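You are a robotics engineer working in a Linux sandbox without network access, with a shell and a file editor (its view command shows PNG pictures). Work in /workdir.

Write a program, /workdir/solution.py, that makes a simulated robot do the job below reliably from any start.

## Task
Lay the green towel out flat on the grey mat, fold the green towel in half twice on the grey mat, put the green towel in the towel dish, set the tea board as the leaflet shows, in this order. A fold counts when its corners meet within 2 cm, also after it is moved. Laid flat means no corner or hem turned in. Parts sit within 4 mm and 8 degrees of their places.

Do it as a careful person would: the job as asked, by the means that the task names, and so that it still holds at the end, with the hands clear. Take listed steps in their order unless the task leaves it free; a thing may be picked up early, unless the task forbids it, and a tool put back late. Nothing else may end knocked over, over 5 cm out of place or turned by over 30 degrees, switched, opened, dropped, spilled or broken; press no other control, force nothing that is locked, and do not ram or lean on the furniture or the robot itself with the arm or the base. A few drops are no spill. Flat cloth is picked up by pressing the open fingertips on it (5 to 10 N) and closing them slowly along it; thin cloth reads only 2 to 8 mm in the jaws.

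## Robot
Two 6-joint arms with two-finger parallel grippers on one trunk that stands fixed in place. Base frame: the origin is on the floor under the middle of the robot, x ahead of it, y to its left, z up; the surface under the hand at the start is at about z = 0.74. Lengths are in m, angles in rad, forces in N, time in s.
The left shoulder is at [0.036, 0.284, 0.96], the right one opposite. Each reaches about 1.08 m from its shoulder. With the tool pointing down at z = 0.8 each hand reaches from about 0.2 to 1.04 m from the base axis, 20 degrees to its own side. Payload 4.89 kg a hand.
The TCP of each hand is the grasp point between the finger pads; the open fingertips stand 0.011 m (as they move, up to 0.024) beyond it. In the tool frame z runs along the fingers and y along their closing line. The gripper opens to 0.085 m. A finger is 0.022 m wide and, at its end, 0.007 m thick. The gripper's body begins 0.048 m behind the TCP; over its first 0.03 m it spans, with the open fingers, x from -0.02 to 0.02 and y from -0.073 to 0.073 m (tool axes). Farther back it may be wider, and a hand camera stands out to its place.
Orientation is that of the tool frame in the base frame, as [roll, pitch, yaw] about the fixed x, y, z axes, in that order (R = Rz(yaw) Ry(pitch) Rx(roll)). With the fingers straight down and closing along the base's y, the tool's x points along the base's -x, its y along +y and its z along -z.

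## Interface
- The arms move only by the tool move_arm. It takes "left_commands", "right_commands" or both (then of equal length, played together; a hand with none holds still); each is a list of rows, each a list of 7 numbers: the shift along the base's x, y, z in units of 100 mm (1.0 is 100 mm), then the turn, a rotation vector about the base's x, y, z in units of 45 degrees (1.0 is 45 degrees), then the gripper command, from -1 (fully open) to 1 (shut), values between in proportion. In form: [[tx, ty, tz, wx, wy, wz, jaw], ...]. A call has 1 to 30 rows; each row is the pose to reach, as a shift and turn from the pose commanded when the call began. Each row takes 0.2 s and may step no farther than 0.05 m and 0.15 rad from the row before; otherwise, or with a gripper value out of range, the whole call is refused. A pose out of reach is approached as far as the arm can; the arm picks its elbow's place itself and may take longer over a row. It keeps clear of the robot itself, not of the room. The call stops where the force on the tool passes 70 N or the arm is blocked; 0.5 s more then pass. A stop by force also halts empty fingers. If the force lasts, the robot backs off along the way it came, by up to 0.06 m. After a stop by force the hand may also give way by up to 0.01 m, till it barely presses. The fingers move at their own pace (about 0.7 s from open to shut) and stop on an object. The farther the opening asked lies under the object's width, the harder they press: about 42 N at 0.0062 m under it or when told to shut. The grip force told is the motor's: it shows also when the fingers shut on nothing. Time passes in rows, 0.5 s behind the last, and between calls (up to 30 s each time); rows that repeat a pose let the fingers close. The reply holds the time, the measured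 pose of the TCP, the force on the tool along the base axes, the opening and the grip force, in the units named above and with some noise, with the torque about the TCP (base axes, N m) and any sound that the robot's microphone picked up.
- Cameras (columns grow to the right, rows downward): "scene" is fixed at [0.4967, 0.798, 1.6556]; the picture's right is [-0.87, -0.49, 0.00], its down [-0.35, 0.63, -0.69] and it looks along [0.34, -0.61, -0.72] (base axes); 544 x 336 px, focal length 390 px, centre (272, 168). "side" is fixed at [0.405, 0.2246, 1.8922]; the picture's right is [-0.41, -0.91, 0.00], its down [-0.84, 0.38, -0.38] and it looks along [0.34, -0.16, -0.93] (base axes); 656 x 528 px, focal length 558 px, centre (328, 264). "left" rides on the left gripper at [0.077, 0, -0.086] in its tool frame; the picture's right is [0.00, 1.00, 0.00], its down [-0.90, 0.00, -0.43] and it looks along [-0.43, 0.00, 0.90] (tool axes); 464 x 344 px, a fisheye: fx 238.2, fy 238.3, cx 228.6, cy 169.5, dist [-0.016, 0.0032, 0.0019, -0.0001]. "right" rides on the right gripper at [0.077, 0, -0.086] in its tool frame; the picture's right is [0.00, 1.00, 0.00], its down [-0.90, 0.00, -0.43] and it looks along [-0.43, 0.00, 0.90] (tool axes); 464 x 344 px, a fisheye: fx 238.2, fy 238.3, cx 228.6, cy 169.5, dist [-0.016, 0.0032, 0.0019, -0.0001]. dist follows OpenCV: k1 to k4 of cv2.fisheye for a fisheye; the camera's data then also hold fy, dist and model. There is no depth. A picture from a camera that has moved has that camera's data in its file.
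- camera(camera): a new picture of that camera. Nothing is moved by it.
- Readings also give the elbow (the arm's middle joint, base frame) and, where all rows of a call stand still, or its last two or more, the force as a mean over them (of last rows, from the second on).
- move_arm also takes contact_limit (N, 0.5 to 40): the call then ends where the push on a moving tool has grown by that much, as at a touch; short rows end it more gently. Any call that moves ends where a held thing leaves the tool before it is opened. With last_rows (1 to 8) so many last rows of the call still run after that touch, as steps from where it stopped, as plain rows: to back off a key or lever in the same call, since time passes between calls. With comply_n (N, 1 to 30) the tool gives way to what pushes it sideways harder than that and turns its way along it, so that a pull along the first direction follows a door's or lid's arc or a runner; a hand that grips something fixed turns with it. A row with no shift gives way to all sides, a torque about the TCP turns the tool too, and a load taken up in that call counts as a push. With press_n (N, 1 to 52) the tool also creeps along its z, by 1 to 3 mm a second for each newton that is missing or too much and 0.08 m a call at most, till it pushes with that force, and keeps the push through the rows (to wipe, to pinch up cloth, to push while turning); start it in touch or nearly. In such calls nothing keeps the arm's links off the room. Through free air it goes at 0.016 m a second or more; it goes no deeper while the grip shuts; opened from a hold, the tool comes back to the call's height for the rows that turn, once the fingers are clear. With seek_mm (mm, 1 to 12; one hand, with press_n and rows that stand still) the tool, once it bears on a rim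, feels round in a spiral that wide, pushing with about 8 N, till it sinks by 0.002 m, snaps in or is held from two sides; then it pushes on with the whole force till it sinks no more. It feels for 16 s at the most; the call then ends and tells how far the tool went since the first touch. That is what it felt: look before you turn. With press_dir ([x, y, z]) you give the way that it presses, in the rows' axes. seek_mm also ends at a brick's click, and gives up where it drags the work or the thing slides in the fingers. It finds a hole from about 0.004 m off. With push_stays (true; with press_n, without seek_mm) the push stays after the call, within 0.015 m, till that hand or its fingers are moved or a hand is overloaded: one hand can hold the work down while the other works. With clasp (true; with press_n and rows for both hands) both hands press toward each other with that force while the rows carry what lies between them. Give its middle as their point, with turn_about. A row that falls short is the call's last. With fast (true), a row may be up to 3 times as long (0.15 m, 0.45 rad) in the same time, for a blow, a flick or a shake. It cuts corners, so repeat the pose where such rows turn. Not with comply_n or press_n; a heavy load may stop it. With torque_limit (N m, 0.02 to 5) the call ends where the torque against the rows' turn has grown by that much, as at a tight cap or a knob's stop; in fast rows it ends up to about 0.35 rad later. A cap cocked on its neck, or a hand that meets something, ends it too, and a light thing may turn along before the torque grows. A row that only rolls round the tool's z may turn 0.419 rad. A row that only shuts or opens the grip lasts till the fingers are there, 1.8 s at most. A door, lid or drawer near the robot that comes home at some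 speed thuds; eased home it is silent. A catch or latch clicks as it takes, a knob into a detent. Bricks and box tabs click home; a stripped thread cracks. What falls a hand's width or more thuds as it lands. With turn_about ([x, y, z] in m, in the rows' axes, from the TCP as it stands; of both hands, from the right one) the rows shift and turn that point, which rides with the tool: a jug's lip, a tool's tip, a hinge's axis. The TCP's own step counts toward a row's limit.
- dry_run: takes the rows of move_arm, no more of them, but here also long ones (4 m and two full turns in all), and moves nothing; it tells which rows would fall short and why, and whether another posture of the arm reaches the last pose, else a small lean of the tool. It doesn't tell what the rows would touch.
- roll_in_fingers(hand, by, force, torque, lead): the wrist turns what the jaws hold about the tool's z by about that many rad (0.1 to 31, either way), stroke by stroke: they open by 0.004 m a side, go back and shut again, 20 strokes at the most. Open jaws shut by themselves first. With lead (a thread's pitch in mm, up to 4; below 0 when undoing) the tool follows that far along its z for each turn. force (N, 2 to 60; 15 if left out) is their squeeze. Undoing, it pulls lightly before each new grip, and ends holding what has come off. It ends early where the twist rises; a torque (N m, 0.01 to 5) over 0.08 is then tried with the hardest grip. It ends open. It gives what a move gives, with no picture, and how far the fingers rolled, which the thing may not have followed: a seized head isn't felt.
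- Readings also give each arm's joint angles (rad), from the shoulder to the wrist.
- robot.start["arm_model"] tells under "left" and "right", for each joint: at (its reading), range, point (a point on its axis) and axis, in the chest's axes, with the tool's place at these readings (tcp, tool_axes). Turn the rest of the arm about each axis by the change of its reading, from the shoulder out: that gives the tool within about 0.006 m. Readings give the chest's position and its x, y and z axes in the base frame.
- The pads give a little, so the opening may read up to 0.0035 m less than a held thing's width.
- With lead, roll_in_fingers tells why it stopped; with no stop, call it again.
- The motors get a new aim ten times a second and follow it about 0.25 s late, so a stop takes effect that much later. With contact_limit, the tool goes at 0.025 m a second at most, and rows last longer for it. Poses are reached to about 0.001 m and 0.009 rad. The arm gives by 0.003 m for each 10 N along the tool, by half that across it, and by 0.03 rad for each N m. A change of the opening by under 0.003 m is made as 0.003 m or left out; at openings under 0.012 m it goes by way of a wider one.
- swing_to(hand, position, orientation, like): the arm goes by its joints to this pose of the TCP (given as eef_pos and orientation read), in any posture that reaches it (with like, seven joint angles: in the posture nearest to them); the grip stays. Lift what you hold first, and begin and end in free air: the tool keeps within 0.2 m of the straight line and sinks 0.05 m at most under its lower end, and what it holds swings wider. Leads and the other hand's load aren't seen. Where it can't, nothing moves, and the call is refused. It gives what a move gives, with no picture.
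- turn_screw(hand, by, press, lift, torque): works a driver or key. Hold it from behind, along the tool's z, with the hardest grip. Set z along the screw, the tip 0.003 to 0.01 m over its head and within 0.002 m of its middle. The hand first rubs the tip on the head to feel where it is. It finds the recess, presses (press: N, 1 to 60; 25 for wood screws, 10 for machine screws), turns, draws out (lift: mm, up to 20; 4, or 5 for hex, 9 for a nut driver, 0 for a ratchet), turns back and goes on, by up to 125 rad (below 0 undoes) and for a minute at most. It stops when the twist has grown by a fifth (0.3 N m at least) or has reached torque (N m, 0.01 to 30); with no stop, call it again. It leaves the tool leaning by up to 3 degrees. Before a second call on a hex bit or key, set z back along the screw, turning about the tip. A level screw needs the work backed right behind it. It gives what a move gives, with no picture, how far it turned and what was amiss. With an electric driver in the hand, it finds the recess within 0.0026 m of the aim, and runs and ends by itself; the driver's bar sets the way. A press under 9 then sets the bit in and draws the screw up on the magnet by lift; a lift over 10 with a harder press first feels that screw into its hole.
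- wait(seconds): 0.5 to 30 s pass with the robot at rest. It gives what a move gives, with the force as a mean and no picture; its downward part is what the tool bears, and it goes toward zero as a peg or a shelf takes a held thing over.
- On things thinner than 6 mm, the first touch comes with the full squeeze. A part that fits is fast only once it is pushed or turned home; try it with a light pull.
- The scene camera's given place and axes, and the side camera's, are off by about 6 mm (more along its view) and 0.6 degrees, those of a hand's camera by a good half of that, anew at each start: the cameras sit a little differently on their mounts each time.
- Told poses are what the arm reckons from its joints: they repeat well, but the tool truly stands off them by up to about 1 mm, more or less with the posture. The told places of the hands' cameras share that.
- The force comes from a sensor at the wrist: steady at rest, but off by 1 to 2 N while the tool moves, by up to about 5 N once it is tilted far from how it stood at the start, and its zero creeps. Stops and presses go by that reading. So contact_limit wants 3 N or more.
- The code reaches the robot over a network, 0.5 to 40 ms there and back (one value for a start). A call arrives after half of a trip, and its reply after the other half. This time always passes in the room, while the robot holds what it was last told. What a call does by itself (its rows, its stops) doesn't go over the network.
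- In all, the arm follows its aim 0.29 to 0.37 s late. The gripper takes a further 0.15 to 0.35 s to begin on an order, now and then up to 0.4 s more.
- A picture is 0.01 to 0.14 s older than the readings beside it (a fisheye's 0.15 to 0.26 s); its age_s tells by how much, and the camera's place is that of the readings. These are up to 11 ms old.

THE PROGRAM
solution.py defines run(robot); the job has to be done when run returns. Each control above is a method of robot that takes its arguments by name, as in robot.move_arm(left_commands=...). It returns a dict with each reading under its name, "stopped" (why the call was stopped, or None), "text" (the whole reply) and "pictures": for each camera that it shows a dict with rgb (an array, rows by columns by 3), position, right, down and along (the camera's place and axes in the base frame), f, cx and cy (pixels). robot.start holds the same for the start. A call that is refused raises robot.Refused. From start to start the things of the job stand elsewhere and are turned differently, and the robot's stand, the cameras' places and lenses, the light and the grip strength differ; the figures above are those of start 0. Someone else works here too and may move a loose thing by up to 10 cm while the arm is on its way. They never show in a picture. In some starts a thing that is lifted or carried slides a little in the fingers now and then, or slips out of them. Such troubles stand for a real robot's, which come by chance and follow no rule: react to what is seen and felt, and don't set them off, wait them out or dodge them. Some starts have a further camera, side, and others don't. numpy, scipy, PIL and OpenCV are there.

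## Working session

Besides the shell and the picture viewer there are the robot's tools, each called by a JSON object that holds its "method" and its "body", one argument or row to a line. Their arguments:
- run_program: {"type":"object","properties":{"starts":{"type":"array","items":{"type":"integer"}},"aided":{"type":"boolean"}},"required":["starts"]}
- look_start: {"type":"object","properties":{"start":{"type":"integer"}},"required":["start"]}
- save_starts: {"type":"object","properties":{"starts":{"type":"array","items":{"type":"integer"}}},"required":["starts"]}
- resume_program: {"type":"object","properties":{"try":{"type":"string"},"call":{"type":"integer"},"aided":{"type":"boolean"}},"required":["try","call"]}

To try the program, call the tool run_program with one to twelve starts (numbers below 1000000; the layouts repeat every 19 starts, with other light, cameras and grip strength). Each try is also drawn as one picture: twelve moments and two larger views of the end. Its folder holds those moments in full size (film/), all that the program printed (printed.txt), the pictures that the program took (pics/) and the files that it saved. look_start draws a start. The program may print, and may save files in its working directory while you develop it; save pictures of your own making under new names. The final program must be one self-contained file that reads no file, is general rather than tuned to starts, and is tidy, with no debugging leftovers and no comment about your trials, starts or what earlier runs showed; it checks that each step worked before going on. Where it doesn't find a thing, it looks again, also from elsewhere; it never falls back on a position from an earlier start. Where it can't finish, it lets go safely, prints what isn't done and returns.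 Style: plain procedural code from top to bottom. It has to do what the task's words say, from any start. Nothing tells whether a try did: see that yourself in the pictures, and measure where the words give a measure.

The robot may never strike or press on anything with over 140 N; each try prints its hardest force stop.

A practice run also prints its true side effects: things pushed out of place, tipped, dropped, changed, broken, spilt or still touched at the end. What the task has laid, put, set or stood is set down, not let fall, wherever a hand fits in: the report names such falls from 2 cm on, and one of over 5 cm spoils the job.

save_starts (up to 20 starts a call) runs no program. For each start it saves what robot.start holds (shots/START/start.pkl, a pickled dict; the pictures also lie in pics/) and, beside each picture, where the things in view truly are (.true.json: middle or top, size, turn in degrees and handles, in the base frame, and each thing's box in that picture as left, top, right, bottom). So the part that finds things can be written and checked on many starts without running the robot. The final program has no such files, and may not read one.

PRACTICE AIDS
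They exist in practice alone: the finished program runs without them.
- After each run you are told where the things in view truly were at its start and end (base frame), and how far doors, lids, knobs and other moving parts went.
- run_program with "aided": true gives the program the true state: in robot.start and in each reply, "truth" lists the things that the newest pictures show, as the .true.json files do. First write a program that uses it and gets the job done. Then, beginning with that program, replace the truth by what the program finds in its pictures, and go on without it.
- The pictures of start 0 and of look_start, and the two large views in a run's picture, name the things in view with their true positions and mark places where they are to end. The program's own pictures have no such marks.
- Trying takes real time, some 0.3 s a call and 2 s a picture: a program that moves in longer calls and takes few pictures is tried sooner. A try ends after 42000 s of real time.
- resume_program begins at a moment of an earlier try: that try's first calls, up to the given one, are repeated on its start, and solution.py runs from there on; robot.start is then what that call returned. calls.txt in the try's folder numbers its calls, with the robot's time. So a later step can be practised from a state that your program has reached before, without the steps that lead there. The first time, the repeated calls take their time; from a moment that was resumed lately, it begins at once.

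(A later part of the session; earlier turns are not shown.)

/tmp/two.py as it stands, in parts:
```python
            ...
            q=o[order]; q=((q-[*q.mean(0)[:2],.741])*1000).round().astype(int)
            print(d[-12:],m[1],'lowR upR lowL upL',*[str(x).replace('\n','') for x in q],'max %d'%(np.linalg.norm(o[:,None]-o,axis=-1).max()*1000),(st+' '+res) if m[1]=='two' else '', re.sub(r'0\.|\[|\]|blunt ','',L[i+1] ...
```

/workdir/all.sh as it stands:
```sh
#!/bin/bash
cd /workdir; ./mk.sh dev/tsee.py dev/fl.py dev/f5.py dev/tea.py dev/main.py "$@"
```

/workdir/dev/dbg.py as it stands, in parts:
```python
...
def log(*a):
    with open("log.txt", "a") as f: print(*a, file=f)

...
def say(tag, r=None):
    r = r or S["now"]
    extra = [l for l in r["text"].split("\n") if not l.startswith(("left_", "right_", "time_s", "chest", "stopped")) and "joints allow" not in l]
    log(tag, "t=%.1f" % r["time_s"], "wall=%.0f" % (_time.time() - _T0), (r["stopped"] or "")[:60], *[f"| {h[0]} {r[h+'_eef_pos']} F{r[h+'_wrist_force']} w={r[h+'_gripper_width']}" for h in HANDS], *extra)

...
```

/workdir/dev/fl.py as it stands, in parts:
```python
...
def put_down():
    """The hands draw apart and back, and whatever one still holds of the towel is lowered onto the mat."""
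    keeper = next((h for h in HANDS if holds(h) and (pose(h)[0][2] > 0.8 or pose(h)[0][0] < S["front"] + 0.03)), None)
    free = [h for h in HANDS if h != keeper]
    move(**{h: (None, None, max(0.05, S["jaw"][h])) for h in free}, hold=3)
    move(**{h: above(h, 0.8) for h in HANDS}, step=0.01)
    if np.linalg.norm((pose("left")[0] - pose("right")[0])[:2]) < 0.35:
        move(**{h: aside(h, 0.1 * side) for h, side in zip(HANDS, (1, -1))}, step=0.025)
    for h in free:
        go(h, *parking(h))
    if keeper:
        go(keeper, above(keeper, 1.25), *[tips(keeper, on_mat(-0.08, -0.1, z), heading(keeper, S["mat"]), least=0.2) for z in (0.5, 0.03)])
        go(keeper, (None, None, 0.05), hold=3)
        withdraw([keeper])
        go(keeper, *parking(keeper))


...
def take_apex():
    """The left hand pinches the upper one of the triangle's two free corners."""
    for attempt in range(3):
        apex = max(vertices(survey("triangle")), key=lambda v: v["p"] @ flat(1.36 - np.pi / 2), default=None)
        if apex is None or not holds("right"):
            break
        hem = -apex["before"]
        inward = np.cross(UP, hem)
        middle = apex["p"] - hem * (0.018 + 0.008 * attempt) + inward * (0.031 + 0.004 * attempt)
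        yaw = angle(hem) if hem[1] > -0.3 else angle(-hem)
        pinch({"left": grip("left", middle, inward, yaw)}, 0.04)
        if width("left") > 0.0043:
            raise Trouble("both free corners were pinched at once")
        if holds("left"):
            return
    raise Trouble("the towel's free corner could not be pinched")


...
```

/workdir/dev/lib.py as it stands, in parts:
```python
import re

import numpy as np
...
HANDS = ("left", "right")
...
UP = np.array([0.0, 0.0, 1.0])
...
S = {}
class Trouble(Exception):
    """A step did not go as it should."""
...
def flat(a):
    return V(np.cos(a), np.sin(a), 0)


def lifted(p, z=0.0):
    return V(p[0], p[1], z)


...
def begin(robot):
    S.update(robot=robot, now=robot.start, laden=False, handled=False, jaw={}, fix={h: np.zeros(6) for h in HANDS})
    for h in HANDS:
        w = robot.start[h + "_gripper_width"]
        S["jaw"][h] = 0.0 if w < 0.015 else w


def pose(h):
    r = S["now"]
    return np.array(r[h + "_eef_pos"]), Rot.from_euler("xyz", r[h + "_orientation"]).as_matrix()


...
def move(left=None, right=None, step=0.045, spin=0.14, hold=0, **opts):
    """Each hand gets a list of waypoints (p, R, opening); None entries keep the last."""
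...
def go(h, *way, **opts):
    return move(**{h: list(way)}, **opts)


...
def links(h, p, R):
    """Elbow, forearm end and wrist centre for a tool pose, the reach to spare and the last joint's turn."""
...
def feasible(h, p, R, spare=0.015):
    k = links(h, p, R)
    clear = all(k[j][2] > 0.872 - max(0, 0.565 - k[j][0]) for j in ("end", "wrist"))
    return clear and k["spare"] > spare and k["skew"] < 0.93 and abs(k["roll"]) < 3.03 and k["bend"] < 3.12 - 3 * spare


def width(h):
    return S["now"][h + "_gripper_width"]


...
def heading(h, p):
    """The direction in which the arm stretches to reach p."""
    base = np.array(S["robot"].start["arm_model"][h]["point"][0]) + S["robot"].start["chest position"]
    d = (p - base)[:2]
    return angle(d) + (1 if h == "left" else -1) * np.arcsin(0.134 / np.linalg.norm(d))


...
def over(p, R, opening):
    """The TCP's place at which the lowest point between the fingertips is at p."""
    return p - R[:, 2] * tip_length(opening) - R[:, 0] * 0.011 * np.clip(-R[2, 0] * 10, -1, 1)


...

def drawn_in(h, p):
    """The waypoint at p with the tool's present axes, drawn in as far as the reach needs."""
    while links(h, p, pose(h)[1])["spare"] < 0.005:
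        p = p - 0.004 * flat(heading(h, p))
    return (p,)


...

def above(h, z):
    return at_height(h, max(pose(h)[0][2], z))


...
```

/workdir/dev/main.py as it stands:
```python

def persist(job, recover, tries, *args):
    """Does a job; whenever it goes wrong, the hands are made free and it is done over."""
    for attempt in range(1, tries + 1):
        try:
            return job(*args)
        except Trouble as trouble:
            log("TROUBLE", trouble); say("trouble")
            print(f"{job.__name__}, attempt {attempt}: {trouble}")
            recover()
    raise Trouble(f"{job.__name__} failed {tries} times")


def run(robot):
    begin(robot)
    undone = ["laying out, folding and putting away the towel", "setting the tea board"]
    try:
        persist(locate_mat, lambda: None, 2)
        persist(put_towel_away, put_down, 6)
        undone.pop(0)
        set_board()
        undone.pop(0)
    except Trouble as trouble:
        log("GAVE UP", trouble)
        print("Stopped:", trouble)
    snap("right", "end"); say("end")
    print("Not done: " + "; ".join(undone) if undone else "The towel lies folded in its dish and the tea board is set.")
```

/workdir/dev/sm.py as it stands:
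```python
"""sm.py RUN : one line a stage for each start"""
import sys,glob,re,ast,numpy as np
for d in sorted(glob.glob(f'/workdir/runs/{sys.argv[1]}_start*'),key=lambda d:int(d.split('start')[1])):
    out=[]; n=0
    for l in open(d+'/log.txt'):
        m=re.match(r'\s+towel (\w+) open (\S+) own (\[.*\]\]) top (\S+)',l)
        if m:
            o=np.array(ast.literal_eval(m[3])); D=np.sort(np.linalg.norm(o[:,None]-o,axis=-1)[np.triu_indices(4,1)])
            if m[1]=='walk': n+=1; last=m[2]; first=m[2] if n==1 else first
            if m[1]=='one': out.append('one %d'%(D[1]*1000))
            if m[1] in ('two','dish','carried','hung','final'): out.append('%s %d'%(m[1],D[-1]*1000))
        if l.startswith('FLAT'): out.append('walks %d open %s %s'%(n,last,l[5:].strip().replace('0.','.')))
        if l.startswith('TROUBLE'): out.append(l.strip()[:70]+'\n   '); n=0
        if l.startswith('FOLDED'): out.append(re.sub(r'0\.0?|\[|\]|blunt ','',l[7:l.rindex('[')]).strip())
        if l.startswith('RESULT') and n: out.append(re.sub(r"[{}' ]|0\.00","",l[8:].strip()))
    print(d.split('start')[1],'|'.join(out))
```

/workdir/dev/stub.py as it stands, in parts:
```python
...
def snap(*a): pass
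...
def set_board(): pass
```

```bash
cd /workdir && python3 - <<'EOF'
s=open('/workdir/dev/lib.py').read()
a=s.index('def drawn_in'); b=s.index('def above')
s=s[:a]+'''def drawn_in(h, p, spare=0.005):
    """The waypoint at p with the tool's present axes, drawn in as far as the reach needs."""
    while links(h, p, pose(h)[1])["spare"] < spare:
        p = p - 0.004 * flat(heading(h, p))
    return (p,)


def at_height(h, z, spare=0.005):
    return drawn_in(h, lifted(pose(h)[0], z), spare)


def aside(h):
    """The waypoint that takes a hand outward, away from the other one."""
    p, R = pose(h)
    ways = [drawn_in(h, p + [0, shift if h == "left" else -shift, 0.02]) for shift in (0.1, 0.06, 0.03)]
    return next((way for way in ways if feasible(h, way[0], R, 0)), (p,))


'''+s[b:]
open('/workdir/dev/lib.py','w').write(s)
s=open('/workdir/dev/fl.py').read()
s=s.replace("move(**{h: aside(h, 0.1 * side) for h, side in zip(HANDS, (1, -1))}, step=0.025)","move(**{h: aside(h) for h in HANDS}, step=0.025)")
s=s.replace("go(keeper, above(keeper, 1.25), *[tips","go(keeper, at_height(keeper, max(1.25, pose(keeper)[0][2]), 0.03), *[tips")
open('/workdir/dev/fl.py','w').write(s)
s=open('/workdir/dev/main.py').read()
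s='''

def persist(job, recover, tries, *args):
    """Does a job; whenever it goes wrong, the hands are made free and it is done over."""
    for attempt in range(1, tries + 1):
        try:
            return job(*args)
        except Trouble as trouble:
            log("TROUBLE", trouble); say("trouble")
            print(f"{job.__name__}, attempt {attempt}: {trouble}")
            if recover:
                persist(recover, None, 3)
    raise Trouble(f"{job.__name__} failed {tries} times")


def release():
    """Both grippers open where they are."""
    S["laden"] = False
    move(**{h: (None, None, min(0.085, width(h) + 0.02)) for h in HANDS}, hold=3)


def run(robot):
    begin(robot)
    undone = ["laying out, folding and putting away the towel", "setting the tea board"]
    try:
        persist(locate_mat, None, 3)
        persist(put_towel_away, put_down, 8)
        undone.pop(0)
        set_board()
        undone.pop(0)
    except Trouble as trouble:
        log("GAVE UP", trouble)
        print("Stopped:", trouble)
        with contextlib.suppress(Trouble):
            release()
    snap("right", "end"); say("end")
    print("Not done: " + "; ".join(undone) if undone else "The towel lies folded in its dish and the tea board is set.")
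'''
open('/workdir/dev/main.py','w').write(s)
s=open('/workdir/dev/lib.py').read()
open('/workdir/dev/lib.py','w').write(s.replace("import re\n","import contextlib\nimport re\n",1))
EOF
./all.sh; (timeout 560 python3 dev/inject.py 7 0 > /tmp/i7.txt 2>&1 &  timeout 560 python3 dev/inject.py 6 1 > /tmp/i6.txt 2>&1; wait); cut -c1-230 /tmp/i7.txt /tmp/i6.txt | head -30; grep -h "^RESULT {'l'" -B0 /dev/null; for d in runs/0{68,75}_start*; do grep -A8 "towel triangle" $d/log.txt | grep -E "RESULT" | sed "s/RESULT {'l': 0.00//; s/}//" | tr '\n' ' '; done
```

```text
27 27 29 27 29 21 24 28 27 3 27 27 24 24 45 29 23 23 21 16 21 29 25 24 29 29 28 24 28 25 17 28 25 25 51 27 2 27 27 27 23 27 27 
```

```bash
cd /workdir && sed -i 's/width("left") > 0.0043/width("left") > 0.0038/' dev/fl.py && ./all.sh
```

```text
(no output)
```

{"method": "run_program", "body": {
  "starts": [102,107,99,111,104,103,106,108,109,110,112,113],
  "aided": true
}}

```text
start 102: the program ran to its end; ended at 682 s after 345 calls; force stops 0; side effects: none; picture: runs/078_start102/film.png
truly, at the start (base frame, m): green towel middle [0.939, -0.115, 0.761], its own corners [[0.97, -0.043, 0.741], [1.022, -0.169, 0.741], [0.902, -0.136, 0.789], [0.889, -0.007, 0.741]], 31% lying open; grey mat top [0.81, 0.47, 0.741], turned -90.0 degrees; towel dish top [0.885, 0.127, 0.744], turned -90.0 degrees; tea board middle [0.656, 0.155, 0.75], turned -98.0 degrees; clay teapot middle [0.738, -0.051, 0.766], turned -70.0 degrees; tea strainer middle [0.709, -0.165, 0.759], turned -95.0 degrees; teapot lid middle [0.771, -0.174, 0.756], turned -93.0 degrees; tasting cup middle [0.645, 0.01, 0.757], turned -102.0 degrees; tasting cup middle [0.617, -0.105, 0.757], turned 25.0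 degrees; tasting cup middle [0.64, -0.188, 0.757], turned 108.0 degrees; leaflet middle [0.57, -0.347, 0.873], turned 0.0 degrees; brown sugar jar middle [0.605, -0.505, 0.807], turned 0.0 degrees; towel dish middle [0.885, 0.127, 0.75], turned -90.0 degrees; pump collar middle [0.495, -0.53, 0.755], turned 0.0 degrees
truly, at the end (base frame, m): green towel middle [0.891, 0.123, 0.749], its own corners [[0.822, 0.2, 0.745], [0.819, 0.197, 0.757], [0.818, 0.204, 0.747], [0.817, 0.195, 0.745]], 25% lying open; grey mat top [0.81, 0.47, 0.741], turned -90.0 degrees; towel dish top [0.886, 0.125, 0.744], turned -90.0 degrees; tea board middle [0.656, 0.155, 0.75], turned -98.0 degrees; clay teapot middle [0.693, 0.15, 0.782], turned -99.0 degrees; tea strainer middle [0.695, 0.151, 0.797], turned -91.0 degrees; teapot lid middle [0.695, 0.151, 0.826], turned -86.0 degrees; tasting cup middle [0.625, 0.223, 0.773], turned -102.0 degrees; tasting cup middle [0.615, 0.161, 0.773], turned 24.0 degrees; tasting cup middle [0.607, 0.099, 0.773], turned 125.0 degrees; towel dish middle [0.886, 0.125, 0.75], turned -90.0 degrees
set_part, attempt 1: the cup has been moved
The towel lies folded in its dish and the tea board is set.

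start 107: the program ran to its end; ended at 1012 s after 506 calls; force stops 0; side effects: none; picture: runs/078_start107/film.png
truly, at the start (base frame, m): green towel middle [0.932, -0.106, 0.761], its own corners [[0.981, -0.043, 0.741], [1.011, -0.173, 0.743], [0.91, -0.126, 0.792], [0.903, 0.003, 0.742]], 30% lying open; grey mat top [0.81, 0.47, 0.741], turned -90.0 degrees; towel dish top [0.885, 0.127, 0.744], turned -90.0 degrees; tea board middle [0.666, 0.113, 0.75], turned -93.0 degrees; clay teapot middle [0.733, -0.051, 0.766], turned -96.0 degrees; tea strainer middle [0.716, -0.174, 0.759], turned 15.0 degrees; teapot lid middle [0.794, -0.188, 0.756], turned -88.0 degrees; tasting cup middle [0.625, -0.02, 0.757], turned 85.0 degrees; tasting cup middle [0.649, -0.096, 0.757], turned -89.0 degrees; tasting cup middle [0.629, -0.174, 0.757], turned -87.0 degrees; pump barrel middle [0.436, -0.655, 0.814], turned 0.0 degrees; pump collar middle [0.495, -0.53, 0.755], turned 0.0 degrees; pump plunger middle [0.548, -0.655, 0.785], turned 0.0 degrees; parts drainer middle [0.52, -0.655, 0.764], turned 0.0 degrees; brown sugar jar middle [0.605, -0.505, 0.807], turned 0.0 degrees; leaflet middle [0.57, -0.347, 0.873], turned 0.0 degrees
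truly, at the end (base frame, m): green towel middle [0.89, 0.131, 0.748], its own corners [[0.821, 0.21, 0.745], [0.83, 0.204, 0.771], [0.82, 0.211, 0.747], [0.816, 0.208, 0.746]], 26% lying open; grey mat top [0.81, 0.47, 0.741], turned -90.0 degrees; towel dish top [0.888, 0.124, 0.744], turned -90.0 degrees; tea board middle [0.666, 0.113, 0.75], turned -93.0 degrees; clay teapot middle [0.702, 0.109, 0.782], turned -93.0 degrees; tea strainer middle [0.701, 0.111, 0.797], turned 27.0 degrees; teapot lid middle [0.701, 0.11, 0.826], turned -88.0 degrees; tasting cup middle [0.628, 0.177, 0.773], turned 85.0 degrees; tasting cup middle [0.624, 0.115, 0.773], turned -81.0 degrees; tasting cup middle [0.62, 0.053, 0.773], turned -85.0 degrees; towel dish middle [0.888, 0.124, 0.75], turned -90.0 degrees
put_towel_away, attempt 1: the corners of the folded towel do not meet
set_part, attempt 1: the teapot has been turned
set_part, attempt 2: the teapot has been turned
The towel lies folded in its dish and the tea board is set.

start 99: the program ran to its end; ended at 665 s after 329 calls; force stops 0; side effects: none; picture: runs/078_start99/film.png
truly, at the start (base frame, m): green towel middle [0.939, -0.208, 0.761], its own corners [[0.978, -0.146, 0.741], [1.016, -0.274, 0.741], [0.872, -0.194, 0.767], [0.874, -0.117, 0.741]], 26% lying open; grey mat top [0.81, 0.37, 0.741], turned -90.0 degrees; towel dish top [0.885, 0.027, 0.744], turned -90.0 degrees; tea board middle [0.676, 0.118, 0.751], turned -179.0 degrees; clay teapot middle [0.705, -0.164, 0.766], turned -89.0 degrees; tea strainer middle [0.696, -0.267, 0.759], turned -53.0 degrees; teapot lid middle [0.778, -0.276, 0.756], turned -174.0 degrees; tasting cup middle [0.666, -0.066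, 0.757], turned -114.0 degrees; tasting cup middle [0.618, -0.192, 0.757], turned -73.0 degrees; tasting cup middle [0.617, -0.295, 0.757], turned -126.0 degrees; leaflet middle [0.57, -0.447, 0.873], turned 0.0 degrees; brown sugar jar middle [0.605, -0.605, 0.807], turned 0.0 degrees
truly, at the end (base frame, m): green towel middle [0.9, 0.029, 0.75], its own corners [[0.832, 0.102, 0.757], [0.829, 0.103, 0.751], [0.831, 0.111, 0.752], [0.842, 0.122, 0.745]], 26% lying open; grey mat top [0.81, 0.37, 0.741], turned -90.0 degrees; towel dish top [0.885, 0.026, 0.744], turned -90.0 degrees; tea board middle [0.676, 0.117, 0.751], turned -179.0 degrees; clay teapot middle [0.674, 0.082, 0.782], turned -179.0 degrees; tea strainer middle [0.675, 0.081, 0.798], turned -49.0 degrees; teapot lid middle [0.675, 0.081, 0.826], turned -175.0 degrees; tasting cup middle [0.737, 0.161, 0.774], turned -114.0 degrees; tasting cup middle [0.675, 0.159, 0.774], turned -73.0 degrees; tasting cup middle [0.614, 0.158, 0.774], turned -80.0 degrees; towel dish middle [0.885, 0.026, 0.75], turned -90.0 degrees
The towel lies folded in its dish and the tea board is set.

start 111: the program ran to its end; ended at 638 s after 317 calls; force stops 0; side effects: none; picture: runs/078_start111/film.png
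truly, at the start (base frame, m): green towel middle [0.944, -0.289, 0.76], its own corners [[0.99, -0.205, 0.741], [1.004, -0.342, 0.744], [0.908, -0.291, 0.789], [0.9, -0.187, 0.741]], 29% lying open; grey mat top [0.81, 0.32, 0.741], turned -90.0 degrees; towel dish top [0.885, -0.023, 0.744], turned -90.0 degrees; tea board middle [0.688, 0.002, 0.75], turned -93.0 degrees; clay teapot middle [0.716, -0.183, 0.766], turned -94.0 degrees; tea strainer middle [0.699, -0.32, 0.759], turned -74.0 degrees; teapot lid middle [0.81, -0.329, 0.756], turned -80.0 degrees; tasting cup middle [0.637, -0.153, 0.757], turned -106.0 degrees; tasting cup middle [0.618, -0.231, 0.757], turned 135.0 degrees; tasting cup middle [0.626, -0.334, 0.757], turned -95.0 degrees; leaflet middle [0.57, -0.497, 0.873], turned 0.0 degrees; brown sugar jar middle [0.605, -0.655, 0.807], turned 0.0 degrees; towel dish middle [0.885, -0.023, 0.75], turned -90.0 degrees
truly, at the end (base frame, m): green towel middle [0.896, -0.022, 0.749], its own corners [[0.826, 0.05, 0.75], [0.825, 0.051, 0.749], [0.828, 0.066, 0.75], [0.833, 0.065, 0.745]], 26% lying open; grey mat top [0.81, 0.32, 0.741], turned -90.0 degrees; towel dish top [0.885, -0.023, 0.744], turned -90.0 degrees; tea board middle [0.688, 0.002, 0.75], turned -93.0 degrees; clay teapot middle [0.723, -0.001, 0.782], turned -93.0 degrees; tea strainer middle [0.724, 0.0, 0.797], turned -53.0 degrees; teapot lid middle [0.723, 0.0, 0.826], turned -80.0 degrees; tasting cup middle [0.65, 0.066, 0.773], turned -107.0 degrees; tasting cup middle [0.646, 0.003, 0.773], turned 136.0 degrees; tasting cup middle [0.642, -0.057, 0.773], turned -79.0 degrees; towel dish middle [0.885, -0.023, 0.75], turned -90.0 degrees; leaflet middle [1.162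, -0.103, 0.873], turned -80.0 degrees
The towel lies folded in its dish and the tea board is set.

start 104: the program ran to its end; ended at 659 s after 324 calls; force stops 0; side effects: none; picture: runs/078_start104/film.png
truly, at the start (base frame, m): green towel middle [0.942, -0.167, 0.76], its own corners [[0.982, -0.095, 0.741], [1.015, -0.229, 0.741], [0.896, -0.156, 0.774], [0.918, -0.053, 0.741]], 31% lying open; grey mat top [0.81, 0.42, 0.741], turned -90.0 degrees; towel dish top [0.885, 0.077, 0.744], turned -90.0 degrees; tea board middle [0.673, 0.078, 0.75], turned -86.0 degrees; clay teapot middle [0.71, -0.089, 0.766], turned -94.0 degrees; tea strainer middle [0.78, -0.117, 0.759], turned -93.0 degrees; teapot lid middle [0.772, -0.206, 0.756], turned -91.0 degrees; tasting cup middle [0.613, -0.057, 0.757], turned -89.0 degrees; tasting cup middle [0.621, -0.156, 0.757], turned -79.0 degrees; tasting cup middle [0.632, -0.249, 0.757], turned -26.0 degrees; leaflet middle [0.57, -0.397, 0.873], turned 0.0 degrees; brown sugar jar middle [0.605, -0.555, 0.807], turned 0.0 degrees
truly, at the end (base frame, m): green towel middle [0.889, 0.079, 0.749], its own corners [[0.829, 0.152, 0.751], [0.82, 0.151, 0.751], [0.819, 0.165, 0.749], [0.83, 0.174, 0.753]], 27% lying open; grey mat top [0.81, 0.42, 0.741], turned -90.0 degrees; towel dish top [0.885, 0.076, 0.744], turned -90.0 degrees; tea board middle [0.673, 0.078, 0.75], turned -86.0 degrees; clay teapot middle [0.709, 0.08, 0.782], turned -85.0 degrees; tea strainer middle [0.709, 0.082, 0.797], turned -90.0 degrees; teapot lid middle [0.709, 0.082, 0.826], turned -92.0 degrees; tasting cup middle [0.627, 0.136, 0.773], turned -90.0 degrees; tasting cup middle [0.632, 0.075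, 0.773], turned -50.0 degrees; tasting cup middle [0.637, 0.012, 0.773], turned 11.0 degrees; towel dish middle [0.885, 0.076, 0.75], turned -90.0 degrees; leaflet middle [1.17, -0.008, 0.873], turned -83.0 degrees
The towel lies folded in its dish and the tea board is set.

start 103: the program ran to its end; ended at 538 s after 274 calls; force stops 0; side effects: none; picture: runs/078_start103/film.png
truly, at the start (base frame, m): green towel middle [0.936, -0.315, 0.76], its own corners [[0.973, -0.251, 0.741], [1.013, -0.382, 0.741], [0.925, -0.319, 0.785], [0.909, -0.203, 0.742]], 25% lying open; grey mat top [0.81, 0.27, 0.741], turned -90.0 degrees; towel dish top [0.885, -0.073, 0.744], turned -90.0 degrees; tea board middle [0.652, -0.04, 0.75], turned 97.0 degrees; clay teapot middle [0.702, -0.227, 0.766], turned -98.0 degrees; tea strainer middle [0.684, -0.373, 0.759], turned -75.0 degrees; teapot lid middle [0.789, -0.361, 0.756], turned -102.0 degrees; tasting cup middle [0.613, -0.198, 0.757], turned 180.0 degrees; tasting cup middle [0.611, -0.284, 0.757], turned 61.0 degrees; tasting cup middle [0.617, -0.379, 0.757], turned -81.0 degrees; leaflet middle [0.57, -0.547, 0.873], turned 0.0 degrees
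truly, at the end (base frame, m): green towel middle [0.894, -0.073, 0.75], its own corners [[0.83, 0.006, 0.75], [0.823, 0.006, 0.748], [0.824, 0.007, 0.746], [0.832, 0.012, 0.745]], 25% lying open; grey mat top [0.81, 0.27, 0.741], turned -90.0 degrees; towel dish top [0.885, -0.073, 0.744], turned -90.0 degrees; tea board middle [0.652, -0.04, 0.75], turned 97.0 degrees; clay teapot middle [0.615, -0.042, 0.782], turned 98.0 degrees; tea strainer middle [0.684, -0.373, 0.759], turned -75.0 degrees; teapot lid middle [0.789, -0.361, 0.756], turned -102.0 degrees; tasting cup middle [0.613, -0.198, 0.757], turned 180.0 degrees; tasting cup middle [0.611, -0.284, 0.757], turned 61.0 degrees; tasting cup middle [0.617, -0.379, 0.757], turned -81.0 degrees; towel dish middle [0.885, -0.073, 0.75], turned -90.0 degrees
set_part, attempt 1: the teapot does not sit in its place
set_part, attempt 2: the teapot has been turned
set_part, attempt 3: the teapot has been turned
set_part, attempt 4: the teapot has been turned
set_part, attempt 5: the teapot has been turned
set_part, attempt 6: the teapot has been turned
set_part, attempt 7: the teapot has been turned
Stopped: set_part failed 7 times
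Not done: setting the tea board

start 106: the program ran to its end; ended at 646 s after 330 calls; force stops 0; side effects: none; picture: runs/078_start106/film.png
truly, at the start (base frame, m): green towel middle [0.939, -0.206, 0.759], its own corners [[0.977, -0.138, 0.741], [1.004, -0.267, 0.741], [0.918, -0.182, 0.778], [0.899, -0.109, 0.741]], 24% lying open; grey mat top [0.81, 0.37, 0.741], turned -90.0 degrees; towel dish top [0.885, 0.027, 0.744], turned -90.0 degrees; tea board middle [0.679, 0.022, 0.75], turned -91.0 degrees; clay teapot middle [0.704, -0.154, 0.766], turned 91.0 degrees; tea strainer middle [0.732, -0.251, 0.759], turned 156.0 degrees; teapot lid middle [0.807, -0.272, 0.756], turned -81.0 degrees; tasting cup middle [0.618, -0.109, 0.757], turned -95.0 degrees; tasting cup middle [0.605, -0.182, 0.757], turned 79.0 degrees; tasting cup middle [0.62, -0.256, 0.757], turned 82.0 degrees; leaflet middle [0.57, -0.447, 0.873], turned 0.0 degrees; brown sugar jar middle [0.605, -0.605, 0.807], turned 0.0 degrees; pump collar middle [0.495, -0.63, 0.755], turned 0.0 degrees
truly, at the end (base frame, m): green towel middle [0.893, 0.032, 0.749], its own corners [[0.823, 0.107, 0.753], [0.816, 0.1, 0.752], [0.816, 0.109, 0.747], [0.826, 0.116, 0.745]], 26% lying open; grey mat top [0.81, 0.37, 0.741], turned -90.0 degrees; towel dish top [0.885, 0.027, 0.744], turned -90.0 degrees; tea board middle [0.679, 0.022, 0.75], turned -91.0 degrees; clay teapot middle [0.716, 0.021, 0.782], turned -91.0 degrees; tea strainer middle [0.716, 0.023, 0.797], turned 160.0 degrees; teapot lid middle [0.716, 0.023, 0.826], turned -81.0 degrees; tasting cup middle [0.639, 0.084, 0.773], turned -94.0 degrees; tasting cup middle [0.638, 0.022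, 0.773], turned 80.0 degrees; tasting cup middle [0.637, -0.039, 0.773], turned 82.0 degrees; towel dish middle [0.885, 0.027, 0.75], turned -90.0 degrees; leaflet middle [1.156, -0.078, 0.873], turned -80.0 degrees
The towel lies folded in its dish and the tea board is set.

start 108: the program ran to its end; ended at 951 s after 471 calls; force stops 0; side effects: none; picture: runs/078_start108/film.png
truly, at the start (base frame, m): green towel middle [0.919, -0.218, 0.76], its own corners [[0.963, -0.148, 0.741], [0.989, -0.276, 0.741], [0.889, -0.207, 0.781], [0.885, -0.114, 0.741]], 26% lying open; grey mat top [0.81, 0.37, 0.741], turned -90.0 degrees; towel dish top [0.885, 0.027, 0.744], turned -90.0 degrees; tea board middle [0.661, 0.048, 0.75], turned -90.0 degrees; clay teapot middle [0.718, -0.145, 0.766], turned -89.0 degrees; tea strainer middle [0.703, -0.285, 0.759], turned 113.0 degrees; teapot lid middle [0.796, -0.277, 0.756], turned -92.0 degrees; tasting cup middle [0.638, -0.139, 0.757], turned -81.0 degrees; tasting cup middle [0.641, -0.209, 0.757], turned -88.0 degrees; tasting cup middle [0.635, -0.282, 0.757], turned 4.0 degrees; leaflet middle [0.57, -0.447, 0.873], turned 0.0 degrees; towel dish middle [0.885, 0.027, 0.75], turned -90.0 degrees; brown sugar jar middle [0.605, -0.605, 0.807], turned 0.0 degrees
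truly, at the end (base frame, m): green towel middle [0.893, 0.026, 0.749], its own corners [[0.821, 0.104, 0.75], [0.819, 0.106, 0.748], [0.821, 0.106, 0.745], [0.82, 0.092, 0.752]], 26% lying open; grey mat top [0.81, 0.37, 0.741], turned -90.0 degrees; towel dish top [0.885, 0.027, 0.744], turned -90.0 degrees; tea board middle [0.661, 0.048, 0.75], turned -90.0 degrees; clay teapot middle [0.697, 0.047, 0.782], turned -90.0 degrees; tea strainer middle [0.697, 0.048, 0.797], turned 111.0 degrees; teapot lid middle [0.698, 0.047, 0.826], turned -92.0 degrees; tasting cup middle [0.619, 0.11, 0.773], turned -81.0 degrees; tasting cup middle [0.618, 0.048, 0.773], turned -59.0 degrees; tasting cup middle [0.619, -0.014, 0.773], turned 12.0 degrees; towel dish middle [0.885, 0.027, 0.75], turned -90.0 degrees; leaflet middle [1.149, -0.094, 0.873], turned -90.0 degrees
put_towel_away, attempt 1: the towel did not come down spread out
set_part, attempt 1: the teapot has been moved
The towel lies folded in its dish and the tea board is set.

start 109: the program ran to its end; ended at 651 s after 324 calls; force stops 0; side effects: none; picture: runs/078_start109/film.png
truly, at the start (base frame, m): green towel middle [0.929, -0.216, 0.761], its own corners [[0.987, -0.156, 0.741], [1.016, -0.285, 0.741], [0.912, -0.205, 0.788], [0.885, -0.114, 0.741]], 26% lying open; grey mat top [0.81, 0.37, 0.741], turned -90.0 degrees; towel dish top [0.885, 0.027, 0.744], turned -90.0 degrees; tea board middle [0.675, 0.047, 0.75], turned -90.0 degrees; clay teapot middle [0.729, -0.132, 0.766], turned -97.0 degrees; tea strainer middle [0.72, -0.251, 0.759], turned 19.0 degrees; teapot lid middle [0.787, -0.284, 0.756], turned -87.0 degrees; tasting cup middle [0.613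, -0.095, 0.757], turned 24.0 degrees; tasting cup middle [0.618, -0.188, 0.757], turned -99.0 degrees; tasting cup middle [0.624, -0.257, 0.757], turned -91.0 degrees; leaflet middle [0.57, -0.446, 0.873], turned 0.0 degrees; brown sugar jar middle [0.605, -0.605, 0.807], turned 0.0 degrees; pump collar middle [0.495, -0.63, 0.755], turned 0.0 degrees; towel dish middle [0.885, 0.027, 0.75], turned -90.0 degrees
truly, at the end (base frame, m): green towel middle [0.893, 0.031, 0.751], its own corners [[0.83, 0.113, 0.753], [0.824, 0.116, 0.752], [0.826, 0.118, 0.748], [0.831, 0.106, 0.745]], 25% lying open; grey mat top [0.81, 0.37, 0.741], turned -90.0 degrees; towel dish top [0.885, 0.026, 0.744], turned -90.0 degrees; tea board middle [0.675, 0.047, 0.75], turned -90.0 degrees; clay teapot middle [0.711, 0.046, 0.782], turned -89.0 degrees; tea strainer middle [0.71, 0.047, 0.797], turned 20.0 degrees; teapot lid middle [0.709, 0.046, 0.826], turned -86.0 degrees; tasting cup middle [0.633, 0.108, 0.773], turned 25.0 degrees; tasting cup middle [0.632, 0.045, 0.773], turned -98.0 degrees; tasting cup middle [0.633, -0.016, 0.773], turned -91.0 degrees; towel dish middle [0.885, 0.026, 0.75], turned -90.0 degrees; leaflet middle [1.176, -0.02, 0.873], turned -92.0 degrees
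The towel lies folded in its dish and the tea board is set.

start 110: the program ran to its end; ended at 692 s after 345 calls; force stops 0; side effects: none; picture: runs/078_start110/film.png
truly, at the start (base frame, m): green towel middle [0.943, -0.213, 0.761], its own corners [[0.977, -0.14, 0.741], [1.004, -0.273, 0.741], [0.925, -0.265, 0.759], [0.908, -0.092, 0.741]], 32% lying open; grey mat top [0.81, 0.37, 0.741], turned -90.0 degrees; towel dish top [0.885, 0.027, 0.744], turned -90.0 degrees; tea board middle [0.674, 0.032, 0.75], turned -87.0 degrees; clay teapot middle [0.72, -0.147, 0.766], turned -86.0 degrees; tea strainer middle [0.739, -0.268, 0.759], turned -2.0 degrees; teapot lid middle [0.797, -0.265, 0.756], turned -90.0 degrees; tasting cup middle [0.639, -0.119, 0.757], turned -160.0 degrees; tasting cup middle [0.635, -0.188, 0.757], turned -90.0 degrees; tasting cup middle [0.657, -0.261, 0.757], turned 176.0 degrees; leaflet middle [0.57, -0.446, 0.873], turned 0.0 degrees; brown sugar jar middle [0.605, -0.605, 0.807], turned 0.0 degrees; pump collar middle [0.495, -0.63, 0.755], turned 0.0 degrees
truly, at the end (base frame, m): green towel middle [0.893, 0.026, 0.75], its own corners [[0.825, 0.103, 0.755], [0.822, 0.105, 0.749], [0.825, 0.112, 0.747], [0.833, 0.108, 0.745]], 26% lying open; grey mat top [0.81, 0.37, 0.741], turned -90.0 degrees; towel dish top [0.885, 0.026, 0.744], turned -90.0 degrees; tea board middle [0.674, 0.032, 0.75], turned -87.0 degrees; clay teapot middle [0.71, 0.033, 0.782], turned -87.0 degrees; tea strainer middle [0.71, 0.035, 0.797], turned 53.0 degrees; teapot lid middle [0.71, 0.035, 0.826], turned -90.0 degrees; tasting cup middle [0.629, 0.091, 0.773], turned -160.0 degrees; tasting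 cup middle [0.632, 0.03, 0.773], turned -52.0 degrees; tasting cup middle [0.636, -0.034, 0.773], turned 176.0 degrees; towel dish middle [0.885, 0.026, 0.75], turned -90.0 degrees
set_part, attempt 1: the teapot has been moved
set_part, attempt 2: the teapot has been turned
The towel lies folded in its dish and the tea board is set.

start 112: the program ran to its end; ended at 661 s after 323 calls; force stops 0; side effects: none; picture: runs/078_start112/film.png
truly, at the start (base frame, m): green towel middle [0.95, -0.163, 0.761], its own corners [[0.982, -0.097, 0.741], [1.016, -0.218, 0.741], [0.928, -0.16, 0.787], [0.908, -0.069, 0.741]], 25% lying open; grey mat top [0.81, 0.42, 0.741], turned -90.0 degrees; towel dish top [0.885, 0.077, 0.744], turned -90.0 degrees; tea board middle [0.666, 0.088, 0.75], turned 103.0 degrees; clay teapot middle [0.715, -0.099, 0.766], turned -86.0 degrees; tea strainer middle [0.709, -0.228, 0.759], turned -94.0 degrees; teapot lid middle [0.779, -0.194, 0.756], turned -94.0 degrees; tasting cup middle [0.625, -0.068, 0.757], turned -83.0 degrees; tasting cup middle [0.637, -0.159, 0.757], turned -106.0 degrees; tasting cup middle [0.576, -0.243, 0.757], turned 130.0 degrees; leaflet middle [0.57, -0.397, 0.873], turned 0.0 degrees; brown sugar jar middle [0.605, -0.555, 0.807], turned 0.0 degrees; pump collar middle [0.495, -0.58, 0.755], turned 0.0 degrees
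truly, at the end (base frame, m): green towel middle [0.891, 0.076, 0.748], its own corners [[0.81, 0.143, 0.752], [0.805, 0.136, 0.748], [0.804, 0.144, 0.746], [0.817, 0.15, 0.747]], 26% lying open; grey mat top [0.81, 0.42, 0.741], turned -90.0 degrees; towel dish top [0.886, 0.077, 0.744], turned -90.0 degrees; tea board middle [0.666, 0.088, 0.75], turned 103.0 degrees; clay teapot middle [0.631, 0.08, 0.782], turned 102.0 degrees; tea strainer middle [0.63, 0.079, 0.797], turned -98.0 degrees; teapot lid middle [0.63, 0.08, 0.826], turned -93.0 degrees; tasting cup middle [0.694, 0.157, 0.773], turned -83.0 degrees; tasting cup middle [0.706, 0.097, 0.773], turned -82.0 degrees; tasting cup middle [0.721, 0.035, 0.773], turned 4.0 degrees; towel dish middle [0.886, 0.077, 0.75], turned -90.0 degrees
The towel lies folded in its dish and the tea board is set.

start 113: the program ran to its end; ended at 618 s after 320 calls; force stops 0; side effects: none; picture: runs/078_start113/film.png
truly, at the start (base frame, m): green towel middle [0.938, -0.21, 0.76], its own corners [[0.989, -0.148, 0.741], [1.013, -0.276, 0.742], [0.92, -0.191, 0.781], [0.906, -0.122, 0.741]], 24% lying open; grey mat top [0.81, 0.37, 0.741], turned -90.0 degrees; towel dish top [0.885, 0.027, 0.744], turned -90.0 degrees; tea board middle [0.672, 0.031, 0.75], turned -83.0 degrees; clay teapot middle [0.728, -0.164, 0.766], turned -91.0 degrees; tea strainer middle [0.717, -0.29, 0.759], turned 177.0 degrees; teapot lid middle [0.778, -0.267, 0.756], turned -91.0 degrees; tasting cup middle [0.627, -0.115, 0.757], turned -95.0 degrees; tasting cup middle [0.644, -0.187, 0.757], turned -72.0 degrees; tasting cup middle [0.645, -0.272, 0.757], turned -88.0 degrees; leaflet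 middle [0.57, -0.447, 0.873], turned 0.0 degrees; brown sugar jar middle [0.605, -0.605, 0.807], turned 0.0 degrees; towel dish middle [0.885, 0.027, 0.75], turned -90.0 degrees; pump collar middle [0.495, -0.63, 0.755], turned 0.0 degrees; syrup stand middle [0.77, -0.65, 0.764], turned 0.0 degrees
truly, at the end (base frame, m): green towel middle [0.894, 0.028, 0.749], its own corners [[0.826, 0.107, 0.749], [0.826, 0.115, 0.748], [0.825, 0.114, 0.746], [0.838, 0.104, 0.745]], 26% lying open; grey mat top [0.81, 0.37, 0.741], turned -90.0 degrees; towel dish top [0.885, 0.026, 0.744], turned -90.0 degrees; tea board middle [0.672, 0.031, 0.75], turned -83.0 degrees; clay teapot middle [0.707, 0.034, 0.782], turned -83.0 degrees; tea strainer middle [0.707, 0.035, 0.797], turned -153.0 degrees; teapot lid middle [0.706, 0.035, 0.826], turned -91.0 degrees; tasting cup middle [0.623, 0.088, 0.773], turned -95.0 degrees; tasting cup middle [0.631, 0.026, 0.773], turned -50.0 degrees; tasting cup middle [0.638, -0.036, 0.773], turned -72.0 degrees; towel dish middle [0.885, 0.026, 0.75], turned -90.0 degrees; leaflet middle [1.153, -0.084, 0.873], turned -87.0 degrees
The towel lies folded in its dish and the tea board is set.
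```

```bash
cd /workdir && cp solution.py dev/old/sol078.py && python3 dev/sm.py 078 | grep -v "^ *$" | grep -v "teapot has been" | cut -c1-250; python3 /tmp/two.py 078 | sed -E 's/ +/ /g; s/\[ /[/g; s/lowR upR lowL upL//; s/.078_start//'
```

```text
99 walks 7 open 0.98 [.307 .307] blunt .005 [-.032 -.007  .   ] .02|l:24,r:24|hung 319|one 9|154 313 05|l:36,r:33|hung 30|two 15|158 154 06|l:27|carried 18|carried 24|dish 25|151 157 13
102 walks 7 open 0.99 [.315 .313] blunt .007 [-.039 -.032  .   ] -.01|l:25,r:21|hung 316|one 15|159 318 08|l:32,r:29|hung 29|two 15|162 163 12|l:32|carried 10|carried 13|dish 12|164 155 09|TROUBLE the cup has been moved
103 walks 7 open 0.98 [.314 .306] blunt .012 [-.036 -.027  .   ] .03|l:28,r:28|hung 313|one 4|157 313 07|l:43,r:19|hung 16|two 12|164 156 09|l:31|carried 12|carried 11|dish 11|155 153 09|TROUBLE the teapot does not sit in its place
104 walks 6 open 1.0 [.314 .312] blunt .004 [-.034 -.029  .   ] .01|l:27,r:23|hung 317|one 9|158 315 06|l:32,r:32|hung 49|two 17|16  161 13|l:23|carried 24|carried 25|dish 25|16  165 19
106 walks 6 open 0.97 [.318 .309] blunt .007 [-.036 -.039  .   ] .04|l:29,r:29|hung 318|one 4|16  317 06|l:29,r:29|hung 18|two 20|167 164 11|l:23|carried 20|carried 20|dish 20|155 165 11
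107 walks 6 open 0.99 [.315 .315] blunt .005 [-.04  -.042  .   ] .01|l:3,r:22|hung 314|one 10|159 318 02|l:19,r:22|hung 184|two 218|182 238 76|TROUBLE the corners of the folded towel do not meet
108 TROUBLE the towel did not come down spread out
109 walks 7 open 0.98 [.316 .308] blunt .005 [-.032 -.032  .   ] .02|l:23,r:23|hung 315|one 7|157 313 04|l:44,r:23|hung 18|two 18|163 16  07|l:37|carried 15|carried 13|dish 14|163 155 09
111 walks 6 open 0.99 [.314 .31 ] blunt .004 [-.034 -.033  .   ] .02|l:23,r:23|hung 314|one 6|157 314 04|l:3,r:65|hung 46|two 12|162 158 06|l:27|carried 19|carried 18|dish 17|151 157 12
112 walks 6 open 0.99 [.317 .311] blunt .007 [-.033 -.032  .   ] .0|l:28,r:24|hung 315|one 5|158 314 06|l:41,r:36|hung 18|two 16|165 162 06|l:36|carried 19|carried 19|dish 18|16  159 09
113 walks 6 open 0.99 [.313 .308] blunt .011 [-.035 -.045  .   ] .04|l:25,r:28|hung 320|one 17|157 313 08|l:31,r:19|hung 28|two 20|162 16  09|l:31|carried 18|carried 17|dish 16|167 156 10
078_start102 two  [-2 -3 1] [7 -1 1] [-2 7 2] [-2 -2 13] max 15 stag R [4 6] L [-6 1] bare 10 l:32,r:29 162 163 012 0
078_start102 dish  [-2 -4 4] [3 1 4] [-1 5 6] [0 -2 16] max 12 164 155 009 0
078_start103 two  [-3 0 1] [8 -1 1] [-4 1 3] [-2 0 5] max 12 stag R [-3 6] L [-6 0] bare 11 l:43,r:19 164 156 009 0
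078_start103 dish  [-3 -1 5] [5 4 4] [-4 -2 7] [3 -2 9] max 11 155 153 009 
078_start104 two  [-5 1 3] [8 5 1] [-6 -4 5] [2 -2 6] max 17 stag R [5 7] L [-3 0] bare 10 l:32,r:32 16 161 013 0
078_start104 dish  [-6 5 8] [5 13 12] [-5 -10 10] [4 -9 10] max 25 16 165 019 0
078_start106 two  [-5 -1 2] [10 6 1] [-6 -7 6] [0 2 6] max 20 stag R [-2 5] L [-2 0] bare 8 l:29,r:29 167 164 011 0
078_start106 dish  [-4 1 6] [6 8 4] [-4 -8 11] [3 -1 12] max 20 155 165 011 0
078_start107 two  [-20 -150 5] [21 59 1] [-22 26 9] [20 65 10] max 218 stag R [-7 3] L [-3 -4] bare 11 l:19,r:22 182 238 076 0
078_start107 two  [-6 -3 1] [5 -6 1] [-5 9 2] [4 -1 27] max 28 stag R [-8 4] L [-9 -10] bare 8 l:33,r:3 162 169 011 0
078_start107 dish  [-6 0 5] [-1 2 4] [-2 3 6] [8 -4 30] max 28 16 156 005 0
078_start108 two  [-1 5 3] [4 0 1] [0 5 5] [-2 -9 8] max 14 stag R [-6 5] L [0 0] bare 12 l:36,r:23 162 16 010 0
078_start108 dish  [-1 4 7] [1 4 4] [1 2 9] [0 -10 11] max 15 158 157 008 0
078_start109 two  [1 5 3] [5 -9 1] [-4 6 8] [-2 -1 7] max 18 stag R [-7 4] L [-1 -2] bare 14 l:44,r:23 163 16 007 0
078_start109 dish  [-2 5 7] [3 -7 4] [-4 3 11] [2 0 12] max 14 163 155 009 0
078_start110 two  [-2 5 3] [7 -3 1] [-4 3 4] [-2 -6 13] max 15 stag R [-3 4] L [-2 -2] bare 11 l:27,r:19 164 163 010 0
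078_start110 dish  [-1 5 6] [7 1 4] [-4 -2 8] [-1 -4 14] max 13 163 158 010 0
078_start111 two  [0 5 5] [7 1 1] [-4 -2 4] [-4 -3 6] max 12 stag R [-5 5] L [-6 0] bare 11 l:3,r:65 162 158 006 0
078_start111 dish  [0 8 9] [5 7 4] [-3 -7 8] [-2 -8 9] max 17 151 157 012 
078_start112 two  [-5 -3 2] [9 1 2] [-6 -5 3] [0 8 7] max 16 stag R [-5 6] L [-3 1] bare 11 l:41,r:36 165 162 006 0
078_start112 dish  [-5 1 5] [8 7 6] [-4 -7 7] [1 0 11] max 18 16 159 009 0
078_start113 two  [-4 7 2] [10 -8 1] [-4 6 4] [-3 -5 5] max 20 stag R [-8 15] L [-7 2] bare 15 l:31,r:19 162 16 009 0
078_start113 dish  [-4 4 5] [9 -6 4] [-3 5 7] [-3 -3 8] max 16 167 156 010 0
99 two  [-3 4 5] [9 3 1] [-5 -3 5] [-2 -5 9] max 15 stag R [-2 9] L [-4 0] bare 10 l:36,r:33 158 154 006 0
99 dish  [-2 2 11] [9 13 4] [-4 -6 10] [-1 -7 16] max 25 151 157 013 0
```

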